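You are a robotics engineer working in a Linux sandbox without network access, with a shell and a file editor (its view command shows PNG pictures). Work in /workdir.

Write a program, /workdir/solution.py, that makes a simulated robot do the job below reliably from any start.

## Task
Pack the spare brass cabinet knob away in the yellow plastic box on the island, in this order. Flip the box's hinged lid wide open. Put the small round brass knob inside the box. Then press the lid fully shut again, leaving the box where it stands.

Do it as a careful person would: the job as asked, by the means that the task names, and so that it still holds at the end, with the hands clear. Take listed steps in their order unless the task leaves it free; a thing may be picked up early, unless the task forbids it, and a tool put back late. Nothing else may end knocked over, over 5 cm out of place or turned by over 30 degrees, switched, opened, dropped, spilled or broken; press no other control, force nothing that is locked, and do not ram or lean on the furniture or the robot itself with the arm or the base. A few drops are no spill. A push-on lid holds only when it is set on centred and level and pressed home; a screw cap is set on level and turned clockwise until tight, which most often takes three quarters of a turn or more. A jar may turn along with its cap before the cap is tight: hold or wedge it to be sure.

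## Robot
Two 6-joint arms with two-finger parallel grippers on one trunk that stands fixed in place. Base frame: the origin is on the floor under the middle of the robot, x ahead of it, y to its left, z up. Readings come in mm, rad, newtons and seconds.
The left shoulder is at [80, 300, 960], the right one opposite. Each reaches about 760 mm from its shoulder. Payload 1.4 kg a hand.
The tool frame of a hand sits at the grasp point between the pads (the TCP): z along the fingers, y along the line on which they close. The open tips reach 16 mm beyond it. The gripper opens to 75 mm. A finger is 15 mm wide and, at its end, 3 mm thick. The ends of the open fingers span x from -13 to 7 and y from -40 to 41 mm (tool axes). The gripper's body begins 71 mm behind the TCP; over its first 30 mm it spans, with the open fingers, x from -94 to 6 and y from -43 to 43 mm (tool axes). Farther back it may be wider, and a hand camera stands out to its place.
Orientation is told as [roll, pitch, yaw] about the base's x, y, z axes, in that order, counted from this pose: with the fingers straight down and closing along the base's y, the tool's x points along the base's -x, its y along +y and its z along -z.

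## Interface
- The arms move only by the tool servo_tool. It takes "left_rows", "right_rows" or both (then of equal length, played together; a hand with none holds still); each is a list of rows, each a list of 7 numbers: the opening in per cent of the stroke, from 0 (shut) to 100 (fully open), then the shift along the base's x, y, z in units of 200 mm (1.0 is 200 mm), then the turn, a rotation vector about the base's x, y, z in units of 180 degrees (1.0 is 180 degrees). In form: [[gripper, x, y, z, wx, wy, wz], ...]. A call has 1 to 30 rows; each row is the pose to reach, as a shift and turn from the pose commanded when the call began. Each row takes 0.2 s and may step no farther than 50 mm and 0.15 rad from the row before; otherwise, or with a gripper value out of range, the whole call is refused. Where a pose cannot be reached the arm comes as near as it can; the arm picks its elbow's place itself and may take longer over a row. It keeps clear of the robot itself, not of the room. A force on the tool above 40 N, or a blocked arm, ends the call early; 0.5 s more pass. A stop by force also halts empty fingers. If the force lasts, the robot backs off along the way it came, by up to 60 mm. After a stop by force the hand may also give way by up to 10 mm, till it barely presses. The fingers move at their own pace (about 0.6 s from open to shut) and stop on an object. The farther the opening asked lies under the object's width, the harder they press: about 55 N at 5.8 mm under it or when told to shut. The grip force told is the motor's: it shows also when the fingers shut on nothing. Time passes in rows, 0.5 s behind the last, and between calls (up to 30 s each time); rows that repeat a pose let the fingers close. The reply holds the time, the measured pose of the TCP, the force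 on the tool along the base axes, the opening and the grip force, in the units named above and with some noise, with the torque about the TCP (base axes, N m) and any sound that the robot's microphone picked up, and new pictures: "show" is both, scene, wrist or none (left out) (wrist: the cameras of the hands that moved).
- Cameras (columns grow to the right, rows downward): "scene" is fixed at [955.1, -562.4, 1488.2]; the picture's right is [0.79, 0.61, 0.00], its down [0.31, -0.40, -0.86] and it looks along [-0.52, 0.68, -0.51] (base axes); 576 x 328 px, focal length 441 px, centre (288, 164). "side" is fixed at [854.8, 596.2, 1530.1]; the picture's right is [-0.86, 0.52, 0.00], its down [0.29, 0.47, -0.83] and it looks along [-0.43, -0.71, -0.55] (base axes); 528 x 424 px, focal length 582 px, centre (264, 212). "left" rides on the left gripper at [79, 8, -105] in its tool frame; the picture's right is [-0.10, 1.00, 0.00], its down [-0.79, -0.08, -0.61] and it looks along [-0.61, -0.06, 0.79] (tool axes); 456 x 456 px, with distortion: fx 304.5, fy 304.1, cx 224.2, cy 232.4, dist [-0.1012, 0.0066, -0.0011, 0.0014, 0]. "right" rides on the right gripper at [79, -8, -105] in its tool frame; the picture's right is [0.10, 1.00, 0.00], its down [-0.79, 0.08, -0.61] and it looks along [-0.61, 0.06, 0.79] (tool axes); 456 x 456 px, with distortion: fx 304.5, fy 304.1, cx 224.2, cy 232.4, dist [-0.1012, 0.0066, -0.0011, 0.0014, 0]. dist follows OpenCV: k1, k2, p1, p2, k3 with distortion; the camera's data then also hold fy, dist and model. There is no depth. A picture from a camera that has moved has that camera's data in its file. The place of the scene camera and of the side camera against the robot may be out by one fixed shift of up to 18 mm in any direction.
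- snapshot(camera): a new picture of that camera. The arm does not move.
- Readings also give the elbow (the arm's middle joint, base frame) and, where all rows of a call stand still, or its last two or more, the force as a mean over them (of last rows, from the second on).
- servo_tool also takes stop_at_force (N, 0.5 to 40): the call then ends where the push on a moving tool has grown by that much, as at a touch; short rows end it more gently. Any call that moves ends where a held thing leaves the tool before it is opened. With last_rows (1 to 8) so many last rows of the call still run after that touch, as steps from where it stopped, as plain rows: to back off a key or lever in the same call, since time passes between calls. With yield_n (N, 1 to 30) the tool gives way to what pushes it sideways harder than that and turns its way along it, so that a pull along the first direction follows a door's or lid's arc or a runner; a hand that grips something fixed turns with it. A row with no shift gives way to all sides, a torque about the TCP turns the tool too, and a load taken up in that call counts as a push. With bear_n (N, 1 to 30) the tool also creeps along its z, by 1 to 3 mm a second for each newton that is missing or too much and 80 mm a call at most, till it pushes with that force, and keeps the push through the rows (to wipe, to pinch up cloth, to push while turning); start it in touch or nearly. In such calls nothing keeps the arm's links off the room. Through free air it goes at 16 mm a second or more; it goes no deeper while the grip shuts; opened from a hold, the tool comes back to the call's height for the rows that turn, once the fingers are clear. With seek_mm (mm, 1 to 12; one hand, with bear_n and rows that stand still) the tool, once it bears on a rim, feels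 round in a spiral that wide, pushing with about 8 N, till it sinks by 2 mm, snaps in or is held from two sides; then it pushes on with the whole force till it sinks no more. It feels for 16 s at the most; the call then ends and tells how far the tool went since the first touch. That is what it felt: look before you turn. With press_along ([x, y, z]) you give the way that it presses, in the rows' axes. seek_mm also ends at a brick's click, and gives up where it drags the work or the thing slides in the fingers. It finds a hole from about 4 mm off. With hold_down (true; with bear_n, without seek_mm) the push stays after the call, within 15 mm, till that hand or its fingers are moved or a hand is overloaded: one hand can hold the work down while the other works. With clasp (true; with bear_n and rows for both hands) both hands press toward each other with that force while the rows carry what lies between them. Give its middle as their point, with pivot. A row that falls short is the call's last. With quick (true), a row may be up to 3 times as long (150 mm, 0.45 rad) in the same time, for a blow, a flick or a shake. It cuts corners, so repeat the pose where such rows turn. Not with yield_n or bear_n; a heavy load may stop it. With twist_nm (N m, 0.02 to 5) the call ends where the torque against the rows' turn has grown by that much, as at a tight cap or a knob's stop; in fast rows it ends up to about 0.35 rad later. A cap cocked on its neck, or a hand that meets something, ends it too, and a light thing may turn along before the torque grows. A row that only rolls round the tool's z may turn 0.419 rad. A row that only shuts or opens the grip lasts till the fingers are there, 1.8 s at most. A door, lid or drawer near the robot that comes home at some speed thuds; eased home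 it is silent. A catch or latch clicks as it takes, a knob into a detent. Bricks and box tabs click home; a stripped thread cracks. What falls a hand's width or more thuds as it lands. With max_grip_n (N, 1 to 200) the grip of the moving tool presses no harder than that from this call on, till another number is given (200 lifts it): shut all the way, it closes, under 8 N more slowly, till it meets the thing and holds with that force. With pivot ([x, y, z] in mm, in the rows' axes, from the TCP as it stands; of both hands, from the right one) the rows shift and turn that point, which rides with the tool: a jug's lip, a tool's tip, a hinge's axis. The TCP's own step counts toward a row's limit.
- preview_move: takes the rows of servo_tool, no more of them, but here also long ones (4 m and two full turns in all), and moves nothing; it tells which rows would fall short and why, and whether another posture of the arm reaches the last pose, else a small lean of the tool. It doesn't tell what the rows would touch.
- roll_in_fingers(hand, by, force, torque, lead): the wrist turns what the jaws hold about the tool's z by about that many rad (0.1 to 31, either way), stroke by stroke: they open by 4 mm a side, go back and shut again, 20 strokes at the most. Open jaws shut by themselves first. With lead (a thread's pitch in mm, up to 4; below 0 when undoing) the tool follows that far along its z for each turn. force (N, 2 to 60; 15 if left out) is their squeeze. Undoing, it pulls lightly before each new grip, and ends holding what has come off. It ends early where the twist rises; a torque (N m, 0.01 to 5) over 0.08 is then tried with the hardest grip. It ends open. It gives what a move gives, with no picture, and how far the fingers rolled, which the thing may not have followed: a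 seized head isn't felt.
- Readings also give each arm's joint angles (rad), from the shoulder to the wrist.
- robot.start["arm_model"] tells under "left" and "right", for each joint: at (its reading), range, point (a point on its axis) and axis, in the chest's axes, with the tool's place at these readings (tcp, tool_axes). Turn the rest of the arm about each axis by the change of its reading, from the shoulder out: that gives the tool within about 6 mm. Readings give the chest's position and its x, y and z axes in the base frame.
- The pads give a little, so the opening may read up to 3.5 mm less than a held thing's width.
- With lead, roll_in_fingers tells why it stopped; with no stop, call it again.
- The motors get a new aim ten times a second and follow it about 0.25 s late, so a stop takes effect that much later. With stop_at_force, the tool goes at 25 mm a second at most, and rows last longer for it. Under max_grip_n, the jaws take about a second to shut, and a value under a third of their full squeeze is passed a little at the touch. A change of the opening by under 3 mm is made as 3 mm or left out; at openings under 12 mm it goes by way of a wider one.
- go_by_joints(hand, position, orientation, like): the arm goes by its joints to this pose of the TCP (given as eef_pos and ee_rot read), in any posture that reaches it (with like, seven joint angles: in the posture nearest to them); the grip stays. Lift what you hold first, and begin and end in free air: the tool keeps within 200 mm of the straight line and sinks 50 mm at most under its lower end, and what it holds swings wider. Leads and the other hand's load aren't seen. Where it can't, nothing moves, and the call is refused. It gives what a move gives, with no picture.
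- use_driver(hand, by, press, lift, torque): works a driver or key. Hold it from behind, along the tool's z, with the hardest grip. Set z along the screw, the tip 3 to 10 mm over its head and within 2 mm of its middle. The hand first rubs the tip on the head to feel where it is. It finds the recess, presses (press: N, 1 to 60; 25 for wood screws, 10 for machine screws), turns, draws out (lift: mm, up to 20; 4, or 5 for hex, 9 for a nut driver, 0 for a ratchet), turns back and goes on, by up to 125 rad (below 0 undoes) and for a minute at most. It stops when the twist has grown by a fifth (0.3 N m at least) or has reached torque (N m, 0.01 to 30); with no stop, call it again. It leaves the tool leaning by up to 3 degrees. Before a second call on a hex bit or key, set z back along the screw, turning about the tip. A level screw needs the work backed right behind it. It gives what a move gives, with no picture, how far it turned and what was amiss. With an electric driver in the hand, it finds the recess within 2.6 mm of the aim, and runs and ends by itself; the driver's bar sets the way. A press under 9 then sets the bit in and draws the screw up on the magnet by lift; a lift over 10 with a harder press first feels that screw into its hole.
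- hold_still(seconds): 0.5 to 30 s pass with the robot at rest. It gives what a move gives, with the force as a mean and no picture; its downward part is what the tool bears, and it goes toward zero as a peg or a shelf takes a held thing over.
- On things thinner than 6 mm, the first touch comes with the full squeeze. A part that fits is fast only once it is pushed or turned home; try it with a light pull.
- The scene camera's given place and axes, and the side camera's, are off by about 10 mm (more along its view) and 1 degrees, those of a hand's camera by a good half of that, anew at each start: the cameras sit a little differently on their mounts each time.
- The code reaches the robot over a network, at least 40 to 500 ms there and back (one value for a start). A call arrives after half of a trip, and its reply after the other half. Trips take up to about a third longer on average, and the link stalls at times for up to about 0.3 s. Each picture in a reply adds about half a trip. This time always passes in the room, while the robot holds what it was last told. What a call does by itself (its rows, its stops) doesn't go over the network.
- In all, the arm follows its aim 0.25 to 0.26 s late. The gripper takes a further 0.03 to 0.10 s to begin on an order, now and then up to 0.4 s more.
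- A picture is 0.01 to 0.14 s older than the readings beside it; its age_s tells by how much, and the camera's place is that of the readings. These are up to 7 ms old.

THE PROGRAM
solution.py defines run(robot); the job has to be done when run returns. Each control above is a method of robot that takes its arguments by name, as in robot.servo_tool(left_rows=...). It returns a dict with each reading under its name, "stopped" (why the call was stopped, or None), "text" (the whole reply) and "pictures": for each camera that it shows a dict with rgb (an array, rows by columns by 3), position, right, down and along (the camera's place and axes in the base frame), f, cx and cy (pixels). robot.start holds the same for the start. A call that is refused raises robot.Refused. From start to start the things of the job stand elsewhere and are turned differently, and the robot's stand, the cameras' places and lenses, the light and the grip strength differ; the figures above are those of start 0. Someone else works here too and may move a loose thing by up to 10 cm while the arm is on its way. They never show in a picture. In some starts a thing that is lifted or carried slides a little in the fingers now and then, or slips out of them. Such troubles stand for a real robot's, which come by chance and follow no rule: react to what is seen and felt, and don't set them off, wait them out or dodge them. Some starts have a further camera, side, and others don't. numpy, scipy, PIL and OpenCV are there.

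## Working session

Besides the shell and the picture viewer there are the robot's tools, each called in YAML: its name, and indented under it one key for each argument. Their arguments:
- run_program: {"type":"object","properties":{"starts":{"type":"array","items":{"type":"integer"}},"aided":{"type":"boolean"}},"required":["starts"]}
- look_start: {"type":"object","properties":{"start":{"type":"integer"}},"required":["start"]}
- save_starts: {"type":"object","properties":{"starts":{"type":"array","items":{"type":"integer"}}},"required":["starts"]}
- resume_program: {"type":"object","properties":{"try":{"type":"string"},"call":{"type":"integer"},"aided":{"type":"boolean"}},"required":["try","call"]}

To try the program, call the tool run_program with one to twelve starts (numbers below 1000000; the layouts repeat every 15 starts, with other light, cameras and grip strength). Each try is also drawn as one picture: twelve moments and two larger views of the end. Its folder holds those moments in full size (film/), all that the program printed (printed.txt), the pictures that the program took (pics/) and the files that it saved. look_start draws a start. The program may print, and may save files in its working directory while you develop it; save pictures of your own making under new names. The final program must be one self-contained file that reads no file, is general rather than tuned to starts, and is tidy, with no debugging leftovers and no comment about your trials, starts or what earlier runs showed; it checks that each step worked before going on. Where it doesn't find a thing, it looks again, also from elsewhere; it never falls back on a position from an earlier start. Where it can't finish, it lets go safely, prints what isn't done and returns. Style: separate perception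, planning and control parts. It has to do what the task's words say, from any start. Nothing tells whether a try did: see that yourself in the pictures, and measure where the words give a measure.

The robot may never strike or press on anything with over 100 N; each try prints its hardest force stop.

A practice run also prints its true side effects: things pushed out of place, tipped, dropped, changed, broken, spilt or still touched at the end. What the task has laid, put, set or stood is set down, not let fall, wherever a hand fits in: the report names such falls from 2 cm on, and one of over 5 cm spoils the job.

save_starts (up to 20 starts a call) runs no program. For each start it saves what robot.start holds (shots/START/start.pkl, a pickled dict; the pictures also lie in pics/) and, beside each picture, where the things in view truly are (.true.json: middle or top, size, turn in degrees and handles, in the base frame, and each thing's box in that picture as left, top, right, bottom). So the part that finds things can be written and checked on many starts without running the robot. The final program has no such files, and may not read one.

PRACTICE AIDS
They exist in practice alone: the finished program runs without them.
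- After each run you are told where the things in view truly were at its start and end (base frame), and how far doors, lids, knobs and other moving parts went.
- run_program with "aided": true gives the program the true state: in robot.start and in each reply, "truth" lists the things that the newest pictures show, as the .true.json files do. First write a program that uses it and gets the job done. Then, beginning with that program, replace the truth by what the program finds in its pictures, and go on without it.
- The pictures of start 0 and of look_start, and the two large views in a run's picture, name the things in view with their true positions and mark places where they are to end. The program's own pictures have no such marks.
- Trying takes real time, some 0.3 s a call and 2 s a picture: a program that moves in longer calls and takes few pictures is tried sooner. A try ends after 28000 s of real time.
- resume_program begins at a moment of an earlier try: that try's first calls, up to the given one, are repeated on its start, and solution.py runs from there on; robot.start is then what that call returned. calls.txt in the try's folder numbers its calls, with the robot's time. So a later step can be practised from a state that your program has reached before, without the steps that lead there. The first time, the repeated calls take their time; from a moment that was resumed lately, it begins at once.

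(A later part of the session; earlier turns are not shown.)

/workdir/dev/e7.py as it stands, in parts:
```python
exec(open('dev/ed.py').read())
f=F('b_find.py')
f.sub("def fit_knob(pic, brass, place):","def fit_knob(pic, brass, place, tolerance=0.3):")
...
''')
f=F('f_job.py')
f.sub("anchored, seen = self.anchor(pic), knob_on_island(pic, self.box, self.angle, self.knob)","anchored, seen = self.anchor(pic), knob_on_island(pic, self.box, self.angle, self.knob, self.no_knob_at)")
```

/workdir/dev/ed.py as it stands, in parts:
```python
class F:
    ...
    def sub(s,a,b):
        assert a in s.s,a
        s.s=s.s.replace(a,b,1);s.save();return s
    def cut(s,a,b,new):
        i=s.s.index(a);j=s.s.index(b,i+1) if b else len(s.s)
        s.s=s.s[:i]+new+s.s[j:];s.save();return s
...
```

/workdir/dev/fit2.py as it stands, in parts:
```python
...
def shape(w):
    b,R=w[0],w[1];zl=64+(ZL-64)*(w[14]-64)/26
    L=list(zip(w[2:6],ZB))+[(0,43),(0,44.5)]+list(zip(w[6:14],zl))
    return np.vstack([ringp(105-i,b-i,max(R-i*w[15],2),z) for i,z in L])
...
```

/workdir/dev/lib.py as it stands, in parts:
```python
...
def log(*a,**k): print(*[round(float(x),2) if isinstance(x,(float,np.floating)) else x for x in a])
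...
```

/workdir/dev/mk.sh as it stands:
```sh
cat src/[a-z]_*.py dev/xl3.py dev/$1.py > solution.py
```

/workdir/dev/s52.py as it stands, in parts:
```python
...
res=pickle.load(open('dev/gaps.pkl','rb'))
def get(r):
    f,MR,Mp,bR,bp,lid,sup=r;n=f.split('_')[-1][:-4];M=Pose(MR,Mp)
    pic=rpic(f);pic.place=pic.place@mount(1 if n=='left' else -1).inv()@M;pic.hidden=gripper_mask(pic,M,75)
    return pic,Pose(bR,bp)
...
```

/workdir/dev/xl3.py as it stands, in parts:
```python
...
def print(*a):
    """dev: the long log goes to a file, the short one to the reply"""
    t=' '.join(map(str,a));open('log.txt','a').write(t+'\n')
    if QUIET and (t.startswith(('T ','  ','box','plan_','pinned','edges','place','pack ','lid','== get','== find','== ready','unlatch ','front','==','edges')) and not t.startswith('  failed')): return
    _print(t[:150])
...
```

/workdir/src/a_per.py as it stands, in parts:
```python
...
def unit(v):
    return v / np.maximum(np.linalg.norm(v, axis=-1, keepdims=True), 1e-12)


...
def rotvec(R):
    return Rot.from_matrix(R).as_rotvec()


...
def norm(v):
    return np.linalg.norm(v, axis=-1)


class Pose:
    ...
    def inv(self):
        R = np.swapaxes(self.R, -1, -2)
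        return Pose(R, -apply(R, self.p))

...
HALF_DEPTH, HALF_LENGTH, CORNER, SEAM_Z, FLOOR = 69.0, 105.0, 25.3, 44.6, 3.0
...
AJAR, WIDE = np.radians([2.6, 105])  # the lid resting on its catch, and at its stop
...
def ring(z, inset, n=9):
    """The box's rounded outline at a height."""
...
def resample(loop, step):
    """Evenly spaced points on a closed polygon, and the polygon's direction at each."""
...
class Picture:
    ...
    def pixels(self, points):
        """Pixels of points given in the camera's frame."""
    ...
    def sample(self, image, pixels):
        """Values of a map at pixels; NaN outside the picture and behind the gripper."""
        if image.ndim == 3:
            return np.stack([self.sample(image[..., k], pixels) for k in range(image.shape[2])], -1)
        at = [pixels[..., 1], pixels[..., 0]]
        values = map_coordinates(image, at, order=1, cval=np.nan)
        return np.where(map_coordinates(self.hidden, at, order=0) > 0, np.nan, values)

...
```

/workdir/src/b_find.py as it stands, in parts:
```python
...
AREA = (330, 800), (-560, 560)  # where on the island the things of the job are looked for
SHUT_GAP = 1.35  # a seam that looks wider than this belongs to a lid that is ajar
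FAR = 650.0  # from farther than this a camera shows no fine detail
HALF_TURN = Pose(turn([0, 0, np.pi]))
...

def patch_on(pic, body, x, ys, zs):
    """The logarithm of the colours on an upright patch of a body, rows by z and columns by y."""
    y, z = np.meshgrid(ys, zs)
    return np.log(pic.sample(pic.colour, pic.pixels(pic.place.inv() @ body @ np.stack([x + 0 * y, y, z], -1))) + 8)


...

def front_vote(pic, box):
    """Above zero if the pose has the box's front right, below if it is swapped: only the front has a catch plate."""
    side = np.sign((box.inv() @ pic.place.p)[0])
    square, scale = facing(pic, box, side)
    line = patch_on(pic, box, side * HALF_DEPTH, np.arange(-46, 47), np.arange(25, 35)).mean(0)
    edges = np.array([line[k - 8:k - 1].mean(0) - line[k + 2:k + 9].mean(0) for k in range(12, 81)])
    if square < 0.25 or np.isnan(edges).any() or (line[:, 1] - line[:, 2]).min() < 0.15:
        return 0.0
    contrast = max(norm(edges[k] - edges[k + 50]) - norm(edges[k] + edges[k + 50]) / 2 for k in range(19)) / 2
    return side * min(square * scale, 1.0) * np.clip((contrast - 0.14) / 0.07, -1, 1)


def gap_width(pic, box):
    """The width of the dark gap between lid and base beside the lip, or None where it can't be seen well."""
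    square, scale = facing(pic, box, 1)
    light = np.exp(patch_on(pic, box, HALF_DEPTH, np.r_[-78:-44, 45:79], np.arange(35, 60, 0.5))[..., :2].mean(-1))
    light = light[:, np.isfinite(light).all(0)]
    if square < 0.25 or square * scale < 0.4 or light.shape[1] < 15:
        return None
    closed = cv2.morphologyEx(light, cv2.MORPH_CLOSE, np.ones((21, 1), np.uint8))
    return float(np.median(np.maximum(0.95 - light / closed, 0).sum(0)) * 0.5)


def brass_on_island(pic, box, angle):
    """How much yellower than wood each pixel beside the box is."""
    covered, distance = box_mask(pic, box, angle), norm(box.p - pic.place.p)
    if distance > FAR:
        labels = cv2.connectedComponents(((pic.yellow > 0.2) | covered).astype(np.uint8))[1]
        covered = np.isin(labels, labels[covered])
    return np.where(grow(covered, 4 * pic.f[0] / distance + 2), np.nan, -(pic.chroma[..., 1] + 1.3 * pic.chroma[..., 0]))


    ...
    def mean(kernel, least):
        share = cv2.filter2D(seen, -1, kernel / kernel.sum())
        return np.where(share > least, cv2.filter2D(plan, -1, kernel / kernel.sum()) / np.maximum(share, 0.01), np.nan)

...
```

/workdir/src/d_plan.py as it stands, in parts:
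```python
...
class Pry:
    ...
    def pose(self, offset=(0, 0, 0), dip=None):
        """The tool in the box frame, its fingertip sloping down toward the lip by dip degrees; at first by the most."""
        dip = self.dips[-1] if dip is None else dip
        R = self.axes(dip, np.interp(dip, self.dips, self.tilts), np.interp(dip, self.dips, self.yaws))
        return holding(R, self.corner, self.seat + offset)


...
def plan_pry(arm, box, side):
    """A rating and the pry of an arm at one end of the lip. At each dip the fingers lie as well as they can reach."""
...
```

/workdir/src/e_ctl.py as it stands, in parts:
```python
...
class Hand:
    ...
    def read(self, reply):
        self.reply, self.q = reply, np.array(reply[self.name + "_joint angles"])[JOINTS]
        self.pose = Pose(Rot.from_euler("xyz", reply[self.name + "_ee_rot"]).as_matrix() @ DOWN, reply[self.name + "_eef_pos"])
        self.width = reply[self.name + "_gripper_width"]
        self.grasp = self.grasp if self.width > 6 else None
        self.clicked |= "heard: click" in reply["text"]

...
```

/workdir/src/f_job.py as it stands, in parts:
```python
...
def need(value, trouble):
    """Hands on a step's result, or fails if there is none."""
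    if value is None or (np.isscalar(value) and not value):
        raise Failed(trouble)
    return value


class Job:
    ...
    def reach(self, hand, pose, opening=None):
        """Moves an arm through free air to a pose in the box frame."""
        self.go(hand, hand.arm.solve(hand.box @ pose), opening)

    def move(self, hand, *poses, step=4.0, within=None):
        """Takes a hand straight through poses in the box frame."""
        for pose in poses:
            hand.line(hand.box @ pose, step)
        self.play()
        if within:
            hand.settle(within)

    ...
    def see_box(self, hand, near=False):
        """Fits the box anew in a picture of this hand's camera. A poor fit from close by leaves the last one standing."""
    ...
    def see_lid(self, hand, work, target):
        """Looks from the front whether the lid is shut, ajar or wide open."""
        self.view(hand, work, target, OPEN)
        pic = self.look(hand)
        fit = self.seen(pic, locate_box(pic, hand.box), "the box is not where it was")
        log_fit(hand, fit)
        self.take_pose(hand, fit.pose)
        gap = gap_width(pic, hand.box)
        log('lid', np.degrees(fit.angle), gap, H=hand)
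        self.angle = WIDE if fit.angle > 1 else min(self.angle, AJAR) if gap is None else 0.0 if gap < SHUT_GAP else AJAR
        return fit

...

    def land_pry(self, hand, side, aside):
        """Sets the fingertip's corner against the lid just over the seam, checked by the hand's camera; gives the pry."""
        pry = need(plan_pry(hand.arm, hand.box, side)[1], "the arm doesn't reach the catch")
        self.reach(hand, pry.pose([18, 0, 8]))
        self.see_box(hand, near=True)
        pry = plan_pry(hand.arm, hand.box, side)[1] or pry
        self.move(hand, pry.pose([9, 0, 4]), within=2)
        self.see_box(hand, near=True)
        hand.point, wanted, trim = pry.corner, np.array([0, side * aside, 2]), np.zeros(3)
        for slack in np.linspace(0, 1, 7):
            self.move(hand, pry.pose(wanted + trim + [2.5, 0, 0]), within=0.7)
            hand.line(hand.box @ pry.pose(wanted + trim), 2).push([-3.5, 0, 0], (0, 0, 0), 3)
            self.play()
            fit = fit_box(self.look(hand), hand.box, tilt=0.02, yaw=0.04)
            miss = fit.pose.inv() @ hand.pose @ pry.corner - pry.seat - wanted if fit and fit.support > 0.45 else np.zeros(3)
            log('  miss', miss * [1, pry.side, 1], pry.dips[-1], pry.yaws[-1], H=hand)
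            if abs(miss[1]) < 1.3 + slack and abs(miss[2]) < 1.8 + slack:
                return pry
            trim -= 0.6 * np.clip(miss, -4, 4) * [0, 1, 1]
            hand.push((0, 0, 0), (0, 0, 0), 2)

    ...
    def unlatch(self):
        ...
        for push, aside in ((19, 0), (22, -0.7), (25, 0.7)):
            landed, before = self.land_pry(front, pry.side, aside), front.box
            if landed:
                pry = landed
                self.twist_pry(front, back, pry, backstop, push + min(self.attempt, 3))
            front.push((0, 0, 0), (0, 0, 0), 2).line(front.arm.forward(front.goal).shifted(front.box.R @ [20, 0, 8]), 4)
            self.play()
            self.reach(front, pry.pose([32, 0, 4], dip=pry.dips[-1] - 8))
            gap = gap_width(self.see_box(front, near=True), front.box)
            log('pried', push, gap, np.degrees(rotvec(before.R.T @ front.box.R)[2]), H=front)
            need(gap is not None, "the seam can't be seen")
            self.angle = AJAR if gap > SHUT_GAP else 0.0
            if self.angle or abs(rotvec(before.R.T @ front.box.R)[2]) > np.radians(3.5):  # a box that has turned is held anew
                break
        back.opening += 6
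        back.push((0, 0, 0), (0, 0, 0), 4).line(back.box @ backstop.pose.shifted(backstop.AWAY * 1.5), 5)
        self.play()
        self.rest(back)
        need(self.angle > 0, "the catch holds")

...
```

View /workdir/dev/m.png

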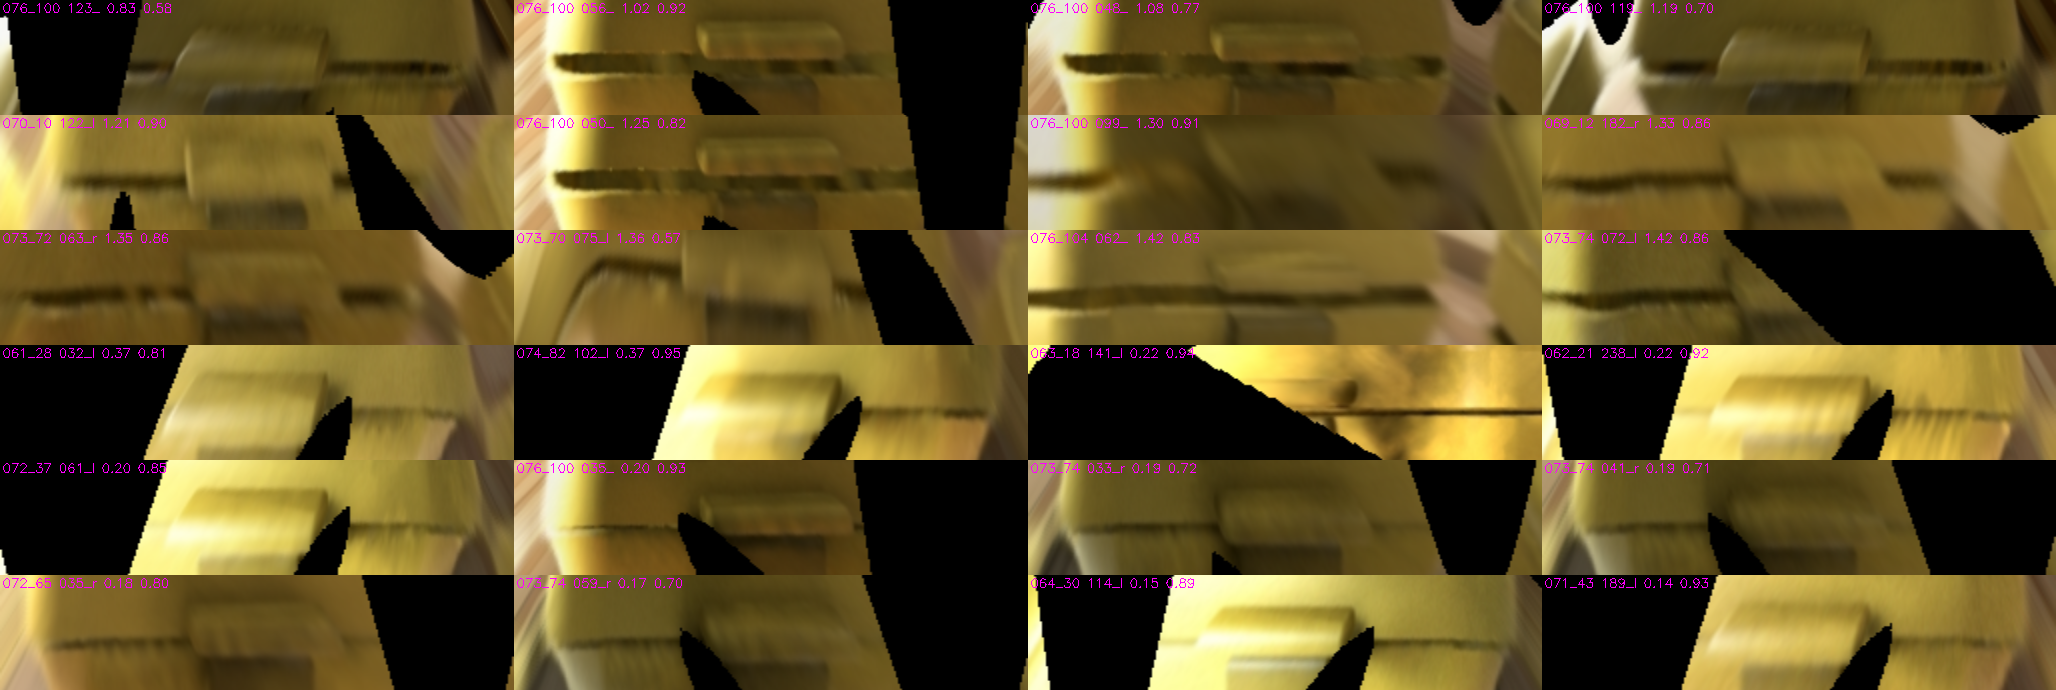

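```bash
cd /workdir; cat > dev/e8.py <<'E'
exec(open('dev/ed.py').read())
f=F('b_find.py')
f.sub("SHUT_GAP = 1.35  # a seam that looks wider than this belongs to a lid that is ajar","SHUT_GAP = 0.22  # a lid with more of a gap than this is ajar")
f.cut("def gap_width(","def brass_on_island(",'''def gap_size(pic, box):
    """Width times darkness of the gap under the lid's front, not counting a thin seam; None if it can't be seen well."""
    seam, along = resample(ring(SEAM_Z, 0, 13), 1.0)
    eye, aside = box.inv() @ pic.place.p - seam, np.abs(seam[:, 1])
    square = (unit(eye) * np.cross(along, [0, 0, 1])).sum(1)
    shown = (seam[:, 0] > 35) & (aside > 44) & (aside < 103) & (square > np.maximum(0.4 * norm(eye) / pic.f[0], 0.25))
    strip = seam[shown] + np.arange(-9.5, 15.5, 0.5)[:, None, None] * [0, 0, 1]
    light = np.exp(pic.sample(pic.light, pic.pixels(pic.place.inv() @ box @ strip)))
    light = light[:, np.isfinite(light).all(0)]
    if light.shape[1] < 15:
        return None
    without_seam, without_gap = (cv2.morphologyEx(light, cv2.MORPH_CLOSE, np.ones((n, 1), np.uint8)) for n in (7, 21))
    return float(np.median(np.maximum(0.85 - without_seam / without_gap, 0).sum(0)) * 0.5)


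''')
f.cut("def patch_on(","def gap_size(",'''def front_vote(pic, box):
    """Above zero if the pose has the box's front right, below if it is swapped: only the front has a catch plate."""
    side = np.sign((box.inv() @ pic.place.p)[0])
    eye = box.inv() @ pic.place.p - [side * HALF_DEPTH, 0, 35]
    square, scale = side * unit(eye)[0], pic.f[0] / norm(eye)
    y, z = np.meshgrid(np.arange(-46, 47), np.arange(25, 35))
    wall = pic.place.inv() @ box @ np.stack([side * HALF_DEPTH + 0 * y, y, z], -1)
    line = np.log(pic.sample(pic.colour, pic.pixels(wall)) + 8).mean(0)
    edges = np.array([line[k - 8:k - 1].mean(0) - line[k + 2:k + 9].mean(0) for k in range(12, 81)])
    if square < 0.25 or np.isnan(edges).any() or (line[:, 1] - line[:, 2]).min() < 0.15:
        return 0.0
    contrast = max(norm(edges[k] - edges[k + 50]) - norm(edges[k] + edges[k + 50]) / 2 for k in range(19)) / 2
    return side * min(square * scale, 1.0) * np.clip((contrast - 0.14) / 0.07, -1, 1)


''')
f=F('f_job.py')
f.sub("gap = gap_width(pic, hand.box)","gap = gap_size(pic, hand.box)")
f.cut("    def land_pry(","        hand.point, wanted, trim",'''    def latched(self, hand):
        """Looks from close by whether the lid still sits tight on the base; None if the picture doesn't tell."""
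        gap = gap_size(self.see_box(hand, near=True), hand.box)
        log('  gap', gap, H=hand)
        if gap is not None:
            self.angle = AJAR if gap > SHUT_GAP else self.angle
            return self.angle == 0

    def land_pry(self, hand, side, aside):
        """Sets the fingertip's corner against a latched lid just over the seam, checked by the camera; gives the pry."""
        pry = need(plan_pry(hand.arm, hand.box, side)[1], "the arm doesn't reach the catch")
        self.reach(hand, pry.pose([18, 0, 8]))
        self.latched(hand)
        pry = plan_pry(hand.arm, hand.box, side)[1] or pry
        self.move(hand, pry.pose([9, 0, 4]), within=2)
        self.latched(hand)
        if self.angle > 0:
            return None
''')
f.sub('''            gap = gap_width(self.see_box(front, near=True), front.box)
            log('pried', push, gap, np.degrees(rotvec(before.R.T @ front.box.R)[2]), H=front)
            need(gap is not None, "the seam can't be seen")
            self.angle = AJAR if gap > SHUT_GAP else 0.0
''','''            need(self.latched(front) is not None, "the seam can't be seen")
            log('pried', push, self.angle, np.degrees(rotvec(before.R.T @ front.box.R)[2]), H=front)
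''')
E
python3 dev/e8.py; grep -n "gap_width\|patch_on\|facing(" src/*.py; cat > dev/s55.py <<'E'
exec(open('/workdir/dev/s52.py').read().split('P,D=resample')[0])
def one(r):
    pic,b=get(r);g=gap_size(pic,b);return np.nan if g is None else g
if __name__=='__main__':
    with Pool(2) as Q: g=np.array(Q.map(one,res))
    aj=np.array([r[5]>1 for r in res]);print(np.isnan(g).sum(),np.sort(g[~aj&np.isfinite(g)])[::-1][:6],np.sort(g[aj&np.isfinite(g)])[:8])
    pic,b=get(res[0]);print(gap_size(pic,b@HALF_TURN),front_vote(pic,b))
E
python3 dev/s55.py
```

```text
6 [0.11 0.03 0.   0.   0.   0.  ] [0.   0.5  0.71 0.77 0.82 0.88 0.91 0.96]
None 0.0
```

```bash
cd /workdir; python3 - <<'E'
import glob,re,collections
C={}
for f in sorted(glob.glob('runs/*/log.txt')):
    if int(f[5:8])<66: continue
    s=int(f.split('start')[1].split('/')[0]);t=open(f).read()
    P=re.findall(r'  press (\d+) .*',t);stop=len(re.findall('shut_lid: stopped',t))
    if P: C[s]=(P,stop,'shut_lid' in t and '== shut_lid' in t, len(re.findall(r'pried',t)))
print(collections.Counter((v[0][-1],v[1]) for v in C.values()).most_common())
print([(s,v) for s,v in C.items() if v[1] or not v[2]])
print(collections.Counter(v[3] for v in C.values()))
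E
grep -A12 plan_pressing runs/076_start104/log.txt | cut -c1-150; grep -n "F \[" runs/076_start104/trace.txt | tail -14 | sed 's/qc-q.*F/F/; s/q \[.*\]//' | cut -c1-170
```

```text
[(('12', 0), 34), (('17', 0), 7), (('12', 1), 5), (('22', 0), 4)]
[(45, (['12'], 1, True, 1)), (56, (['12'], 1, True, 1)), (69, (['12', '17', '12'], 1, True, 1)), (74, (['12', '17', '22', '27', '12'], 1, True, 2)), (104, (['12'], 1, True, 1))]
Counter({1: 44, 2: 4, 3: 1, 5: 1})
plan_pressing left 1.58
lid 0.0 None  |box 1,1,1 1d lid 2.6
  press 12 [-0.4  0.4 -0.2]  |box 1,1,1 1d lid 2.5
shut_lid: stopped in row 10 (left hand): the force on the tool passed its limit at 40 N (the readings are from after the stop); the commanded pose is 
  failed  |box 2,1,1 1d lid -0.0 heard: click
REALIGN left True [-5.4  1.9 -4.1]
REALIGN right True [-0.2  0.8  0.8]
box [  6.3 -13. ] -1.35 0.91 48 1.76 0.05
box [ 5.8 -1.9] -3.4 0.86 139 1.76 0.05
plan_opening left 2.05
lid 0.0 0.1  |box 2,1,1 1d lid -0.0
== shut_lid 261.9
box [  5.7 -15.2] -1.5 0.87 46 1.94 0.0
79:224.6 l n30 cmd-pose [ 3.2  1.4 -5.1] F [ 3.1 -3.1  3.8]   |box 1,1,1 1d lid 2.6
80:225.6 l n2 cmd-pose [ 0.7  2.2 -5.6] goal-pose [-0.1  1.6  1.6] F [ 2.2 -1.4  2.6]   |box 1,1,1 1d lid 2.6
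81:229.2 l n9 cmd-pose [ 2.4  1.3 -2.7] goal-pose [-2.2  1.8 -1.7] F [-0.4 -0.3  1. ]   |box 1,1,1 1d lid 2.6
82:231.1 l n7 cmd-pose [0.8 1.6 0.1] goal-pose [ 1.1  0.5 -1.4] F [ 5.1 -2.8  3.8]   |box 1,1,1 1d knob 545,192,907 t0 lid 2.4
83:235.1 l n17 cmd-pose [0.8 1.3 0. ] goal-pose [ 1.1  0.2 -1.5] F [-0.4  0.4 -0.2]   |box 1,1,1 1d lid 2.5
84:237.6 l n17 cmd-pose [-0.3  2.4  3.5] goal-pose [0.  1.3 2. ] F [-0.1  0.5  1.9]   |box 2,1,1 1d lid -0.0
85:239.9 l n8 cmd-pose [ 4.5 -0.3  8.7] goal-pose [ 4.4 -1.2  5.8] F [-7.4  2.3 -6.2]   |box 2,1,1 1d lid -0.0
86:243.4 l n14 cmd-pose [3.9 0.4 4.2] goal-pose [ 5.4 -1.9  4.1] F [4.  0.  3.1]   |box 2,1,1 1d lid -0.0
87:245.4 r n2 cmd-pose [0.1 1.8 4.8] goal-pose [ 0.2 -0.8 -0.8] F [-0.3 -0.9 -2.4]   |box 2,1,1 1d lid -0.0
88:248.8 l n6 cmd-pose [-2.  -0.4  4.1] goal-pose [ 0.7  1.5 -1. ] F [ 1.1  0.9 -2. ]   |box 2,1,1 1d lid -0.0
89:254.6 l n21 cmd-pose [ 0.6 -0.1 -2.1] goal-pose [0.9 1.2 2. ] F [0.6 1.2 0.6]   |box 2,1,1 1d lid -0.0
90:261.9 l n28 cmd-pose [2.4 1.2 4.4] goal-pose [-0.7  0.3 -1.6] F [-1.9 -0.6 -3.9]   |box 2,1,1 1d lid -0.0
91:264.5 l n6 cmd-pose [-2.4 -1.7  1.6] goal-pose [ 0.2  0.1 -3.5] F [0.4 0.4 0.7]   |box 2,1,1 1d lid -0.0
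92:267.3 l n6 cmd-pose [-0.4  1.7 -3.1] goal-pose [-0.4 -0.9  2.5] F [ 0.3 -1.8  2.2]   |box 2,1,1 1d lid -0.0
```

```bash
cd /workdir; sh dev/mk.sh full; cp -r src dev/src_077
```

```text
(no output)
```

run_program:
  starts: [100,113,114,115,116,117,118,119,120,121,122,123]
  aided: true

```text
start 100: the program ran to its end; ended at 338 s after 152 calls; force stops 0; side effects: none; picture: runs/077_start100/film.png
truly, at the start (base frame, mm): lunch box lid middle [518.0, 81.0, 957.0], turned to -0.0 degrees (shut 0.0, open 105.0); brass cabinet knob middle [486.0, -77.0, 903.0], turned -112.0 degrees; lunch box middle [520.0, 82.0, 911.0], turned -65.0 degrees; shelf edge with loose banding middle [710.0, 350.0, 899.0], turned 90.0 degrees; undrilled drawer front middle [740.0, -320.0, 899.0], turned 88.0 degrees
truly, at the end (base frame, mm): lunch box lid middle [518.0, 82.0, 957.0], turned to -0.0 degrees (shut 0.0, open 105.0); brass cabinet knob middle [519.0, 84.0, 907.0], turned -122.0 degrees; lunch box middle [520.0, 83.0, 912.0], turned -66.0 degrees; shelf edge with loose banding middle [710.0, 350.0, 899.0], turned 90.0 degrees; undrilled drawer front middle [740.0, -320.0, 899.0], turned 88.0 degrees
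truly, parts that move: lunch box lid turns from 0 (shut) to 105 (open) degrees: -0 at the start, -0 to 105 on the way, -0 at the end
pried 19 0.05 -0.47  |box -2,0,1 -1d lid 2.4
pack_knob: stopped in row 6 (left hand): the held thing left the tool; the commanded pose is now the measured one
  failed  |box 0,1,1 -1d lid 105.0
REALIGN left True [-2.6 -0.2 -1.5]
REALIGN right True [-0.   0.5  0.1]
pack_knob: the knob is not where it was
  failed  |box 0,1,1 -1d lid 105.0
Done: the knob is in the box and the lid is latched.

start 113: the program ran to its end; ended at 230 s after 98 calls; force stops 0; side effects: none; picture: runs/077_start113/film.png
truly, at the start (base frame, mm): lunch box lid middle [455.0, -11.0, 957.0], turned to -0.0 degrees (shut 0.0, open 105.0); brass cabinet knob middle [513.0, -233.0, 903.0], turned 25.0 degrees; lunch box middle [454.0, -8.0, 911.0], turned 21.0 degrees; shelf edge with loose banding middle [710.0, 350.0, 899.0], turned 90.0 degrees; undrilled drawer front middle [740.0, -320.0, 899.0], turned 88.0 degrees
truly, at the end (base frame, mm): lunch box lid middle [453.0, -5.0, 957.0], turned to -0.0 degrees (shut 0.0, open 105.0); brass cabinet knob middle [423.0, -12.0, 907.0], turned 51.0 degrees; lunch box middle [452.0, -2.0, 912.0], turned 21.0 degrees; shelf edge with loose banding middle [710.0, 350.0, 899.0], turned 90.0 degrees; undrilled drawer front middle [740.0, -320.0, 899.0], turned 88.0 degrees
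truly, parts that move: lunch box lid turns from 0 (shut) to 105 (open) degrees: -0 at the start, -0 to 105 on the way, -0 at the end
pried 19 0.05 -0.54  |box -1,-1,0 0d lid 2.3
Done: the knob is in the box and the lid is latched.

start 114: the program ran to its end; ended at 275 s after 116 calls; force stops 1, the hardest at 40 N; side effects: none; picture: runs/077_start114/film.png
truly, at the start (base frame, mm): lunch box lid middle [529.0, 27.0, 957.0], turned to -0.0 degrees (shut 0.0, open 105.0); brass cabinet knob middle [437.0, -201.0, 903.0], turned 1.0 degrees; lunch box middle [531.0, 29.0, 911.0], turned -53.0 degrees
truly, at the end (base frame, mm): lunch box lid middle [536.0, 34.0, 957.0], turned to -0.0 degrees (shut 0.0, open 105.0); brass cabinet knob middle [533.0, 39.0, 907.0], turned 45.0 degrees; lunch box middle [538.0, 35.0, 912.0], turned -54.0 degrees; shelf edge with loose banding middle [760.0, 350.0, 899.0], turned 90.0 degrees
truly, parts that move: lunch box lid turns from 0 (shut) to 105 (open) degrees: -0 at the start, -0 to 105 on the way, -0 at the end
pried 19 0.05 0.0  |box -1,0,1 0d lid 2.5
shut_lid: stopped in row 9 (left hand): the force on the tool passed its limit at 40 N (the readings are from after the stop); the commanded pose is n
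  failed  |box 8,6,1 -1d lid -0.0 heard: click
REALIGN left True [-7.9  5.2 -6.9]
REALIGN right True [-0.1  0.1 -0.3]
Done: the knob is in the box and the lid is latched.

start 115: the program ran to its end; ended at 253 s after 103 calls; force stops 0; side effects: none; picture: runs/077_start115/film.png
truly, at the start (base frame, mm): lunch box lid middle [518.0, 81.0, 957.0], turned to -0.0 degrees (shut 0.0, open 105.0); brass cabinet knob middle [486.0, -77.0, 903.0], turned -112.0 degrees; lunch box middle [520.0, 82.0, 911.0], turned -65.0 degrees; shelf edge with loose banding middle [710.0, 350.0, 899.0], turned 90.0 degrees; undrilled drawer front middle [740.0, -320.0, 899.0], turned 88.0 degrees
truly, at the end (base frame, mm): lunch box lid middle [519.0, 83.0, 957.0], turned to -0.0 degrees (shut 0.0, open 105.0); brass cabinet knob middle [522.0, 82.0, 907.0], turned -130.0 degrees; lunch box middle [522.0, 84.0, 912.0], turned -65.0 degrees; shelf edge with loose banding middle [710.0, 350.0, 899.0], turned 90.0 degrees; undrilled drawer front middle [740.0, -320.0, 899.0], turned 88.0 degrees
truly, parts that move: lunch box lid turns from 0 (shut) to 105 (open) degrees: -0 at the start, -0 to 105 on the way, -0 at the end
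pried 19 0.05 -1.06  |box -2,0,1 -1d lid 2.5
Done: the knob is in the box and the lid is latched.

start 116: the program ran to its end; ended at 245 s after 111 calls; force stops 0; side effects: none; picture: runs/077_start116/film.png
truly, at the start (base frame, mm): lunch box lid middle [517.0, -65.0, 957.0], turned to -0.0 degrees (shut 0.0, open 105.0); brass cabinet knob middle [567.0, -279.0, 903.0], turned -124.0 degrees; lunch box middle [516.0, -68.0, 911.0], turned 165.0 degrees; shelf edge with loose banding middle [710.0, 350.0, 899.0], turned 90.0 degrees; undrilled drawer front middle [740.0, -320.0, 899.0], turned 88.0 degrees
truly, at the end (base frame, mm): lunch box lid middle [515.0, -72.0, 957.0], turned to -0.0 degrees (shut 0.0, open 105.0); brass cabinet knob middle [523.0, -79.0, 907.0], turned 139.0 degrees; lunch box middle [514.0, -75.0, 912.0], turned 166.0 degrees; shelf edge with loose banding middle [710.0, 350.0, 899.0], turned 90.0 degrees; undrilled drawer front middle [740.0, -320.0, 899.0], turned 88.0 degrees
truly, parts that move: lunch box lid turns from 0 (shut) to 105 (open) degrees: -0 at the start, -0 to 105 on the way, -0 at the end
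pried 19 0.05 -0.74  |box 1,1,1 0d lid 2.5
Done: the knob is in the box and the lid is latched.

start 117: the program ran to its end; ended at 292 s after 119 calls; force stops 0; side effects: none; picture: runs/077_start117/film.png
truly, at the start (base frame, mm): lunch box lid middle [519.0, -78.0, 957.0], turned to -0.0 degrees (shut 0.0, open 105.0); brass cabinet knob middle [451.0, -317.0, 903.0], turned 156.0 degrees; lunch box middle [519.0, -75.0, 911.0], turned 9.0 degrees; shelf edge with loose banding middle [710.0, 300.0, 899.0], turned 90.0 degrees; undrilled drawer front middle [740.0, -370.0, 899.0], turned 88.0 degrees
truly, at the end (base frame, mm): lunch box lid middle [518.0, -75.0, 957.0], turned to -0.0 degrees (shut 0.0, open 105.0); brass cabinet knob middle [522.0, -72.0, 907.0], turned 180.0 degrees; lunch box middle [518.0, -73.0, 912.0], turned 9.0 degrees; shelf edge with loose banding middle [710.0, 300.0, 899.0], turned 90.0 degrees; undrilled drawer front middle [740.0, -370.0, 899.0], turned 88.0 degrees
truly, parts that move: lunch box lid turns from 0 (shut) to 105 (open) degrees: -0 at the start, -0 to 105 on the way, -0 at the end
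open_lid: stopped in row 18 (left hand): the held thing left the tool; the commanded pose is now the measured one
  failed  |box 1,-2,1 2d lid 2.6
REALIGN left True [-0.8 -0.8 -4. ]
REALIGN right True [-8.4  3.9  2.1]
Done: the knob is in the box and the lid is latched.

start 118: the program ran to its end; ended at 242 s after 112 calls; force stops 0; side effects: none; picture: runs/077_start118/film.png
truly, at the start (base frame, mm): lunch box lid middle [589.0, 83.0, 957.0], turned to -0.0 degrees (shut 0.0, open 105.0); brass cabinet knob middle [652.0, -89.0, 903.0], turned -84.0 degrees; lunch box middle [591.0, 82.0, 911.0], turned -117.0 degrees; shelf edge with loose banding middle [810.0, 350.0, 899.0], turned 90.0 degrees; undrilled drawer front middle [840.0, -320.0, 899.0], turned 88.0 degrees
truly, at the end (base frame, mm): lunch box lid middle [591.0, 83.0, 957.0], turned to -0.0 degrees (shut 0.0, open 105.0); brass cabinet knob middle [581.0, 53.0, 907.0], turned -93.0 degrees; lunch box middle [593.0, 82.0, 912.0], turned -117.0 degrees
truly, parts that move: lunch box lid turns from 0 (shut) to 105 (open) degrees: -0 at the start, -0 to 105 on the way, -0 at the end
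pried 19 0.05 -0.09  |box 1,0,1 0d lid 2.4
Done: the knob is in the box and the lid is latched.

start 119: the program ran to its end; ended at 332 s after 151 calls; force stops 0; side effects: none; picture: runs/077_start119/film.png
truly, at the start (base frame, mm): lunch box lid middle [498.0, 218.0, 957.0], turned to -0.0 degrees (shut 0.0, open 105.0); brass cabinet knob middle [486.0, -21.0, 903.0], turned -25.0 degrees; lunch box middle [499.0, 220.0, 911.0], turned -31.0 degrees
truly, at the end (base frame, mm): lunch box lid middle [500.0, 220.0, 957.0], turned to -0.0 degrees (shut 0.0, open 105.0); brass cabinet knob middle [501.0, 224.0, 907.0], turned 92.0 degrees; lunch box middle [502.0, 223.0, 912.0], turned -30.0 degrees; shelf edge with loose banding middle [760.0, 400.0, 899.0], turned 90.0 degrees
truly, parts that move: lunch box lid turns from 0 (shut) to 105 (open) degrees: -0 at the start, -0 to 105 on the way, -0 at the end
pried 19 0.05 -0.04  |box -1,-2,1 1d lid 2.5
pack_knob: the knob has moved
  failed  |box 3,2,1 1d lid 105.0
pack_knob: stopped in row 6 (left hand): the held thing left the tool; the commanded pose is now the measured one
  failed  |box 3,2,1 1d lid 105.0
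REALIGN left True [-2.4 -0.3 -1.2]
REALIGN right True [0.  0.1 1.2]
Done: the knob is in the box and the lid is latched.

start 120: the program ran to its end; ended at 433 s after 219 calls; force stops 0; side effects: none; picture: runs/077_start120/film.png
truly, at the start (base frame, mm): lunch box lid middle [599.0, 82.0, 957.0], turned to -0.0 degrees (shut 0.0, open 105.0); brass cabinet knob middle [683.0, -89.0, 903.0], turned 7.0 degrees; lunch box middle [601.0, 80.0, 911.0], turned -143.0 degrees; shelf edge with loose banding middle [810.0, 350.0, 899.0], turned 90.0 degrees; undrilled drawer front middle [840.0, -320.0, 899.0], turned 88.0 degrees
truly, at the end (base frame, mm): lunch box lid middle [603.0, 80.0, 960.0], turned to 2.6 degrees (shut 0.0, open 105.0); brass cabinet knob middle [693.0, -84.0, 903.0], turned 15.0 degrees; lunch box middle [604.0, 78.0, 912.0], turned -142.0 degrees
truly, parts that move: lunch box lid turns from 0 (shut) to 105 (open) degrees: -0 at the start, -0 to 105 on the way, 2.6 at the end
relay -inf 1.58 right
ready_knob: the fingers missed the knob
  failed  |box 0,0,0 0d lid -0.0
relay -inf -inf None
pried 19 0.05 -0.91  |box 1,1,1 0d lid 2.5
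relay -inf -inf None
pack_knob: the knob can't be taken while the lid is open
  failed  |box 3,-2,1 1d lid 2.6
relay -inf 1.58 right
pack_knob: the arm doesn't reach the knob
  failed  |box 3,-2,1 1d lid 2.6
relay -0.71 1.6 right
pack_knob: the arm doesn't reach the knob
  failed  |box 3,-2,1 1d lid 2.6
relay -0.83 1.58 right
pack_knob: the arm doesn't reach the knob
  failed  |box 3,-2,1 1d lid 2.6
relay -inf 1.58 right
pack_knob: the arm doesn't reach the knob
  failed  |box 3,-2,1 1d lid 2.6
relay -inf 1.59 right
pack_knob: the arm doesn't reach the knob
  failed  |box 3,-2,1 1d lid 2.6
relay -inf 1.59 right
pack_knob: the arm doesn't reach the knob
  failed  |box 3,-2,1 1d lid 2.6
relay -inf 1.59 right
pack_knob: the arm doesn't reach the knob
  failed  |box 3,-2,1 1d lid 2.6
relay -inf 1.59 right
pack_knob: the arm doesn't reach the knob
  failed  |box 3,-2,1 1d lid 2.6
relay -inf 1.6 right
pack_knob: the arm doesn't reach the knob
  failed  |box 3,-2,1 1d lid 2.6
Not done: putting the knob in, shutting the lid, leaving the box in its place

start 121: the program ran to its end; ended at 297 s after 135 calls; force stops 0; side effects: none; picture: runs/077_start121/film.png
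truly, at the start (base frame, mm): lunch box lid middle [487.0, 127.0, 957.0], turned to -0.0 degrees (shut 0.0, open 105.0); brass cabinet knob middle [563.0, -275.0, 903.0], turned 121.0 degrees; lunch box middle [489.0, 128.0, 911.0], turned -68.0 degrees; shelf edge with loose banding middle [710.0, 350.0, 899.0], turned 90.0 degrees; undrilled drawer front middle [740.0, -320.0, 899.0], turned 88.0 degrees
truly, at the end (base frame, mm): lunch box lid middle [485.0, 127.0, 957.0], turned to -0.0 degrees (shut 0.0, open 105.0); brass cabinet knob middle [498.0, 103.0, 907.0], turned 154.0 degrees; lunch box middle [488.0, 128.0, 912.0], turned -69.0 degrees; shelf edge with loose banding middle [710.0, 350.0, 899.0], turned 90.0 degrees; undrilled drawer front middle [740.0, -320.0, 899.0], turned 88.0 degrees
truly, parts that move: lunch box lid turns from 0 (shut) to 105 (open) degrees: -0 at the start, -0 to 105 on the way, -0 at the end
pried 19 0.05 -0.34  |box -3,-1,1 -1d lid 2.5
pack_knob: stopped in row 5 (right hand): the held thing left the tool; the commanded pose is now the measured one
  failed  |box -1,0,1 -2d lid 105.0
REALIGN right True [-1.1 -1.  -1.3]
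REALIGN left True [ 0.9 -0.3 -2.4]
Done: the knob is in the box and the lid is latched.

start 122: the program ran to its end; ended at 271 s after 126 calls; force stops 1, the hardest at 40 N; side effects: none; picture: runs/077_start122/film.png
truly, at the start (base frame, mm): lunch box lid middle [510.0, 93.0, 957.0], turned to -0.0 degrees (shut 0.0, open 105.0); brass cabinet knob middle [580.0, -242.0, 903.0], turned 169.0 degrees; lunch box middle [510.0, 90.0, 911.0], turned -178.0 degrees; shelf edge with loose banding middle [710.0, 250.0, 899.0], turned 90.0 degrees
truly, at the end (base frame, mm): lunch box lid middle [511.0, 87.0, 957.0], turned to -0.0 degrees (shut 0.0, open 105.0); brass cabinet knob middle [486.0, 84.0, 907.0], turned 160.0 degrees; lunch box middle [511.0, 85.0, 912.0], turned -179.0 degrees; shelf edge with loose banding middle [710.0, 250.0, 899.0], turned 90.0 degrees; undrilled drawer front middle [740.0, -420.0, 899.0], turned 88.0 degrees
truly, parts that move: lunch box lid turns from 0 (shut) to 105 (open) degrees: -0 at the start, -0 to 105 on the way, -0 at the end
pried 19 0.05 -1.01  |box 1,0,1 -1d lid 2.5
pack_knob: the knob has moved
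  failed  |box 1,-6,1 -1d lid 105.0
shut_lid: stopped in row 10 (left hand): the force on the tool passed its limit at 40 N (the readings are from after the stop); the commanded pose is 
  failed  |box 1,-5,1 -1d lid -0.0 heard: click
REALIGN left True [-8.5  2.6 -6.6]
REALIGN right True [-0.  -0.6  0.6]
Done: the knob is in the box and the lid is latched.

start 123: the program ran to its end; ended at 323 s after 165 calls; force stops 0; side effects: none; picture: runs/077_start123/film.png
truly, at the start (base frame, mm): lunch box lid middle [493.0, 148.0, 957.0], turned to -0.0 degrees (shut 0.0, open 105.0); brass cabinet knob middle [545.0, -100.0, 903.0], turned 18.0 degrees; lunch box middle [493.0, 145.0, 911.0], turned 173.0 degrees; shelf edge with loose banding middle [710.0, 350.0, 899.0], turned 90.0 degrees; undrilled drawer front middle [740.0, -320.0, 899.0], turned 88.0 degrees
truly, at the end (base frame, mm): lunch box lid middle [493.0, 145.0, 957.0], turned to -0.0 degrees (shut 0.0, open 105.0); brass cabinet knob middle [462.0, 143.0, 907.0], turned 24.0 degrees; lunch box middle [493.0, 142.0, 912.0], turned 173.0 degrees; shelf edge with loose banding middle [710.0, 350.0, 899.0], turned 90.0 degrees; undrilled drawer front middle [740.0, -320.0, 899.0], turned 88.0 degrees
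truly, parts that move: lunch box lid turns from 0 (shut) to 105 (open) degrees: -0 at the start, -0 to 105 on the way, -0 at the end
pried 19 0.05 -0.53  |box 1,3,1 0d lid 2.5
pack_knob: stopped in row 6 (left hand): the held thing left the tool; the commanded pose is now the measured one
  failed  |box 0,-3,1 0d lid 105.0
REALIGN left True [-2.3 -1.3  0.5]
REALIGN right True [0.3 0.1 1.8]
pack_knob: the knob has moved
  failed  |box 0,-3,1 0d lid 105.0
Done: the knob is in the box and the lid is latched.
```

```bash
cd /workdir; cat runs/077_start120/log.txt | head -80; ls runs/077_start120 runs/077_start120/pics | head -80
```

```text
edges 466.0
== get_ready 2.0
box [-25.3  -4.5] -0.22 0.92 81 0.35 0.0
box [ 4.1 -2.5] 0.59 0.98 94 0.81 0.0
== find_box 7.0
  ease 0.69
== ready_box 7.0
  peaks [(0.43, array([688., -96., 890.]))]
  closer [686.  -88.3 890. ] [686.  -88.3 890. ] True
relay -inf 1.58 right
  at knob [-1.5  0.9 17.1]  |box 0,0,0 0d lid -0.0
  at knob [1.1 4.2 1.5]  |box 0,0,0 0d lid -0.0
  at knob [3.9 0.2 0.7]  |box 0,0,0 0d lid -0.0
  at knob [-4.2  0.  -3.7]  |box 0,0,0 0d lid -0.0
  grip 0.0  |box 0,0,0 0d lid -0.0
ready_knob: the fingers missed the knob
  failed  |box 0,0,0 0d lid -0.0
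box [-25.8  -4.3] 0.52 0.9 78 1.06 0.0
box [ 3.9 -2.1] 0.39 0.97 93 1.53 0.0
  peaks [(0.43, array([696., -92., 890.]))]
  closer [704.9 -80.4 890. ] [704.9 -80.4 890. ] True
relay -inf -inf None
== ready_knob 65.9
unlatch left 1 57.0 13.0 44.0
pinned [ 2.5  0.5 -8.7]  |box 0,1,1 1d lid -0.0
  gap 0.0  |box 0,1,1 1d lid -0.0
  gap 0.0  |box 0,1,1 1d lid -0.0
  miss [ 0.4  0.3 -2.7] 21.0 13.0  |box 0,1,1 1d lid -0.0
  miss [ 0.2  2.4 -1.6] 21.0 13.0  |box 1,1,1 1d lid -0.0
  miss [ 1.2  1.9 -1.1] 21.0 13.0  |box 1,1,1 0d lid -0.0
  miss [ 0.3  1.4 -2.2] 21.0 13.0  |box 1,1,1 0d lid -0.0
  gap 2.95  |box 1,1,1 0d lid 2.5
pried 19 0.05 -0.91  |box 1,1,1 0d lid 2.5
plan_opening left 1.85
lid 0.0 3.49  |box 1,1,1 0d lid 2.6
  lifted  |box 2,-1,1 0d lid 8.5
  swung  |box 3,-2,1 1d lid 105.0
lid 102.29 0.0  |box 3,-2,1 1d lid 105.0
== open_lid 168.7
  closer [698.5 -85.7 890. ] [698.5 -85.7 890. ] True
relay -inf -inf None
plan_closing right 1.73
  tipped  |box 3,-2,1 1d lid 2.6
pack_knob: the knob can't be taken while the lid is open
  failed  |box 3,-2,1 1d lid 2.6
box [-24.3   1.5] -1.07 0.89 77 2.0 0.05
box [-1.9  3.2] -0.26 0.98 95 2.0 0.05
  closer [684.3 -82.  890. ] [684.3 -82.  890. ] True
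relay -inf 1.58 right
pack_knob: the arm doesn't reach the knob
  failed  |box 3,-2,1 1d lid 2.6
box [-24.4   2. ] -1.14 0.89 77 2.0 0.05
box [-2.3  2.5] -0.34 0.96 93 2.0 0.05
  closer [681.9 -83.6 890. ] [681.9 -83.6 890. ] True
relay -0.71 1.6 right
pack_knob: the arm doesn't reach the knob
  failed  |box 3,-2,1 1d lid 2.6
box [-24.5   1.9] -1.08 0.89 77 2.0 0.05
box [-1.9  3. ] -0.36 0.97 95 2.0 0.05
  closer [682.8 -83.1 890. ] [682.8 -83.1 890. ] True
relay -0.83 1.58 right
pack_knob: the arm doesn't reach the knob
  failed  |box 3,-2,1 1d lid 2.6
box [-24.1   0.8] -1.15 0.89 77 2.0 0.05
box [-1.1  1.9] 0.02 0.99 96 2.0 0.05
  closer [682.5 -84.6 890. ] [682.5 -84.6 890. ] True
relay -inf 1.58 right
pack_knob: the arm doesn't reach the knob
  failed  |box 3,-2,1 1d lid 2.6
box [-24.5   1.9] -1.12 0.89 77 2.0 0.05
box [-2.   2.4] -0.29 0.98 95 2.0 0.05
  closer [682.3 -84.1 890. ] [682.3 -84.1 890. ] True
relay -inf 1.59 right
pack_knob: the arm doesn't reach the knob
  failed  |box 3,-2,1 1d lid 2.6
box [-24.5   2.4] -1.16 0.89 77 2.0 0.05
box [-1.4  2.2] -0.18 0.98 96 2.0 0.05
  closer [683.4 -84.  890. ] [683.4 -84.  890. ] True
relay -inf 1.59 right
pack_knob: the arm doesn't reach the knob
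runs/077_start120:
calls.txt
film
film.png
log.txt
pics
printed.txt
solution.py
trace.txt

runs/077_start120/pics:
000_left.json
000_left.png
000_right.json
000_right.png
000_scene.json
000_scene.png
000_side.json
000_side.png
002_left.json
002_left.png
003_right.json
003_right.png
004_scene.json
004_scene.png
006_left.json
006_left.png
009_scene.json
009_scene.png
011_right.json
011_right.png
014_right.json
014_right.png
016_right.json
016_right.png
019_right.json
019_right.png
025_right.json
025_right.png
030_right.json
030_right.png
035_right.json
035_right.png
041_right.json
041_right.png
048_scene.json
048_scene.png
050_left.json
050_left.png
053_scene.json
053_scene.png
055_right.json
055_right.png
058_right.json
058_right.png
067_left.json
067_left.png
070_left.json
070_left.png
072_left.json
072_left.png
079_left.json
079_left.png
086_left.json
086_left.png
093_left.json
093_left.png
100_left.json
100_left.png
105_left.json
105_left.png
112_left.json
112_left.png
115_left.json
115_left.png
122_left.json
122_left.png
127_right.json
127_right.png
130_right.json
```

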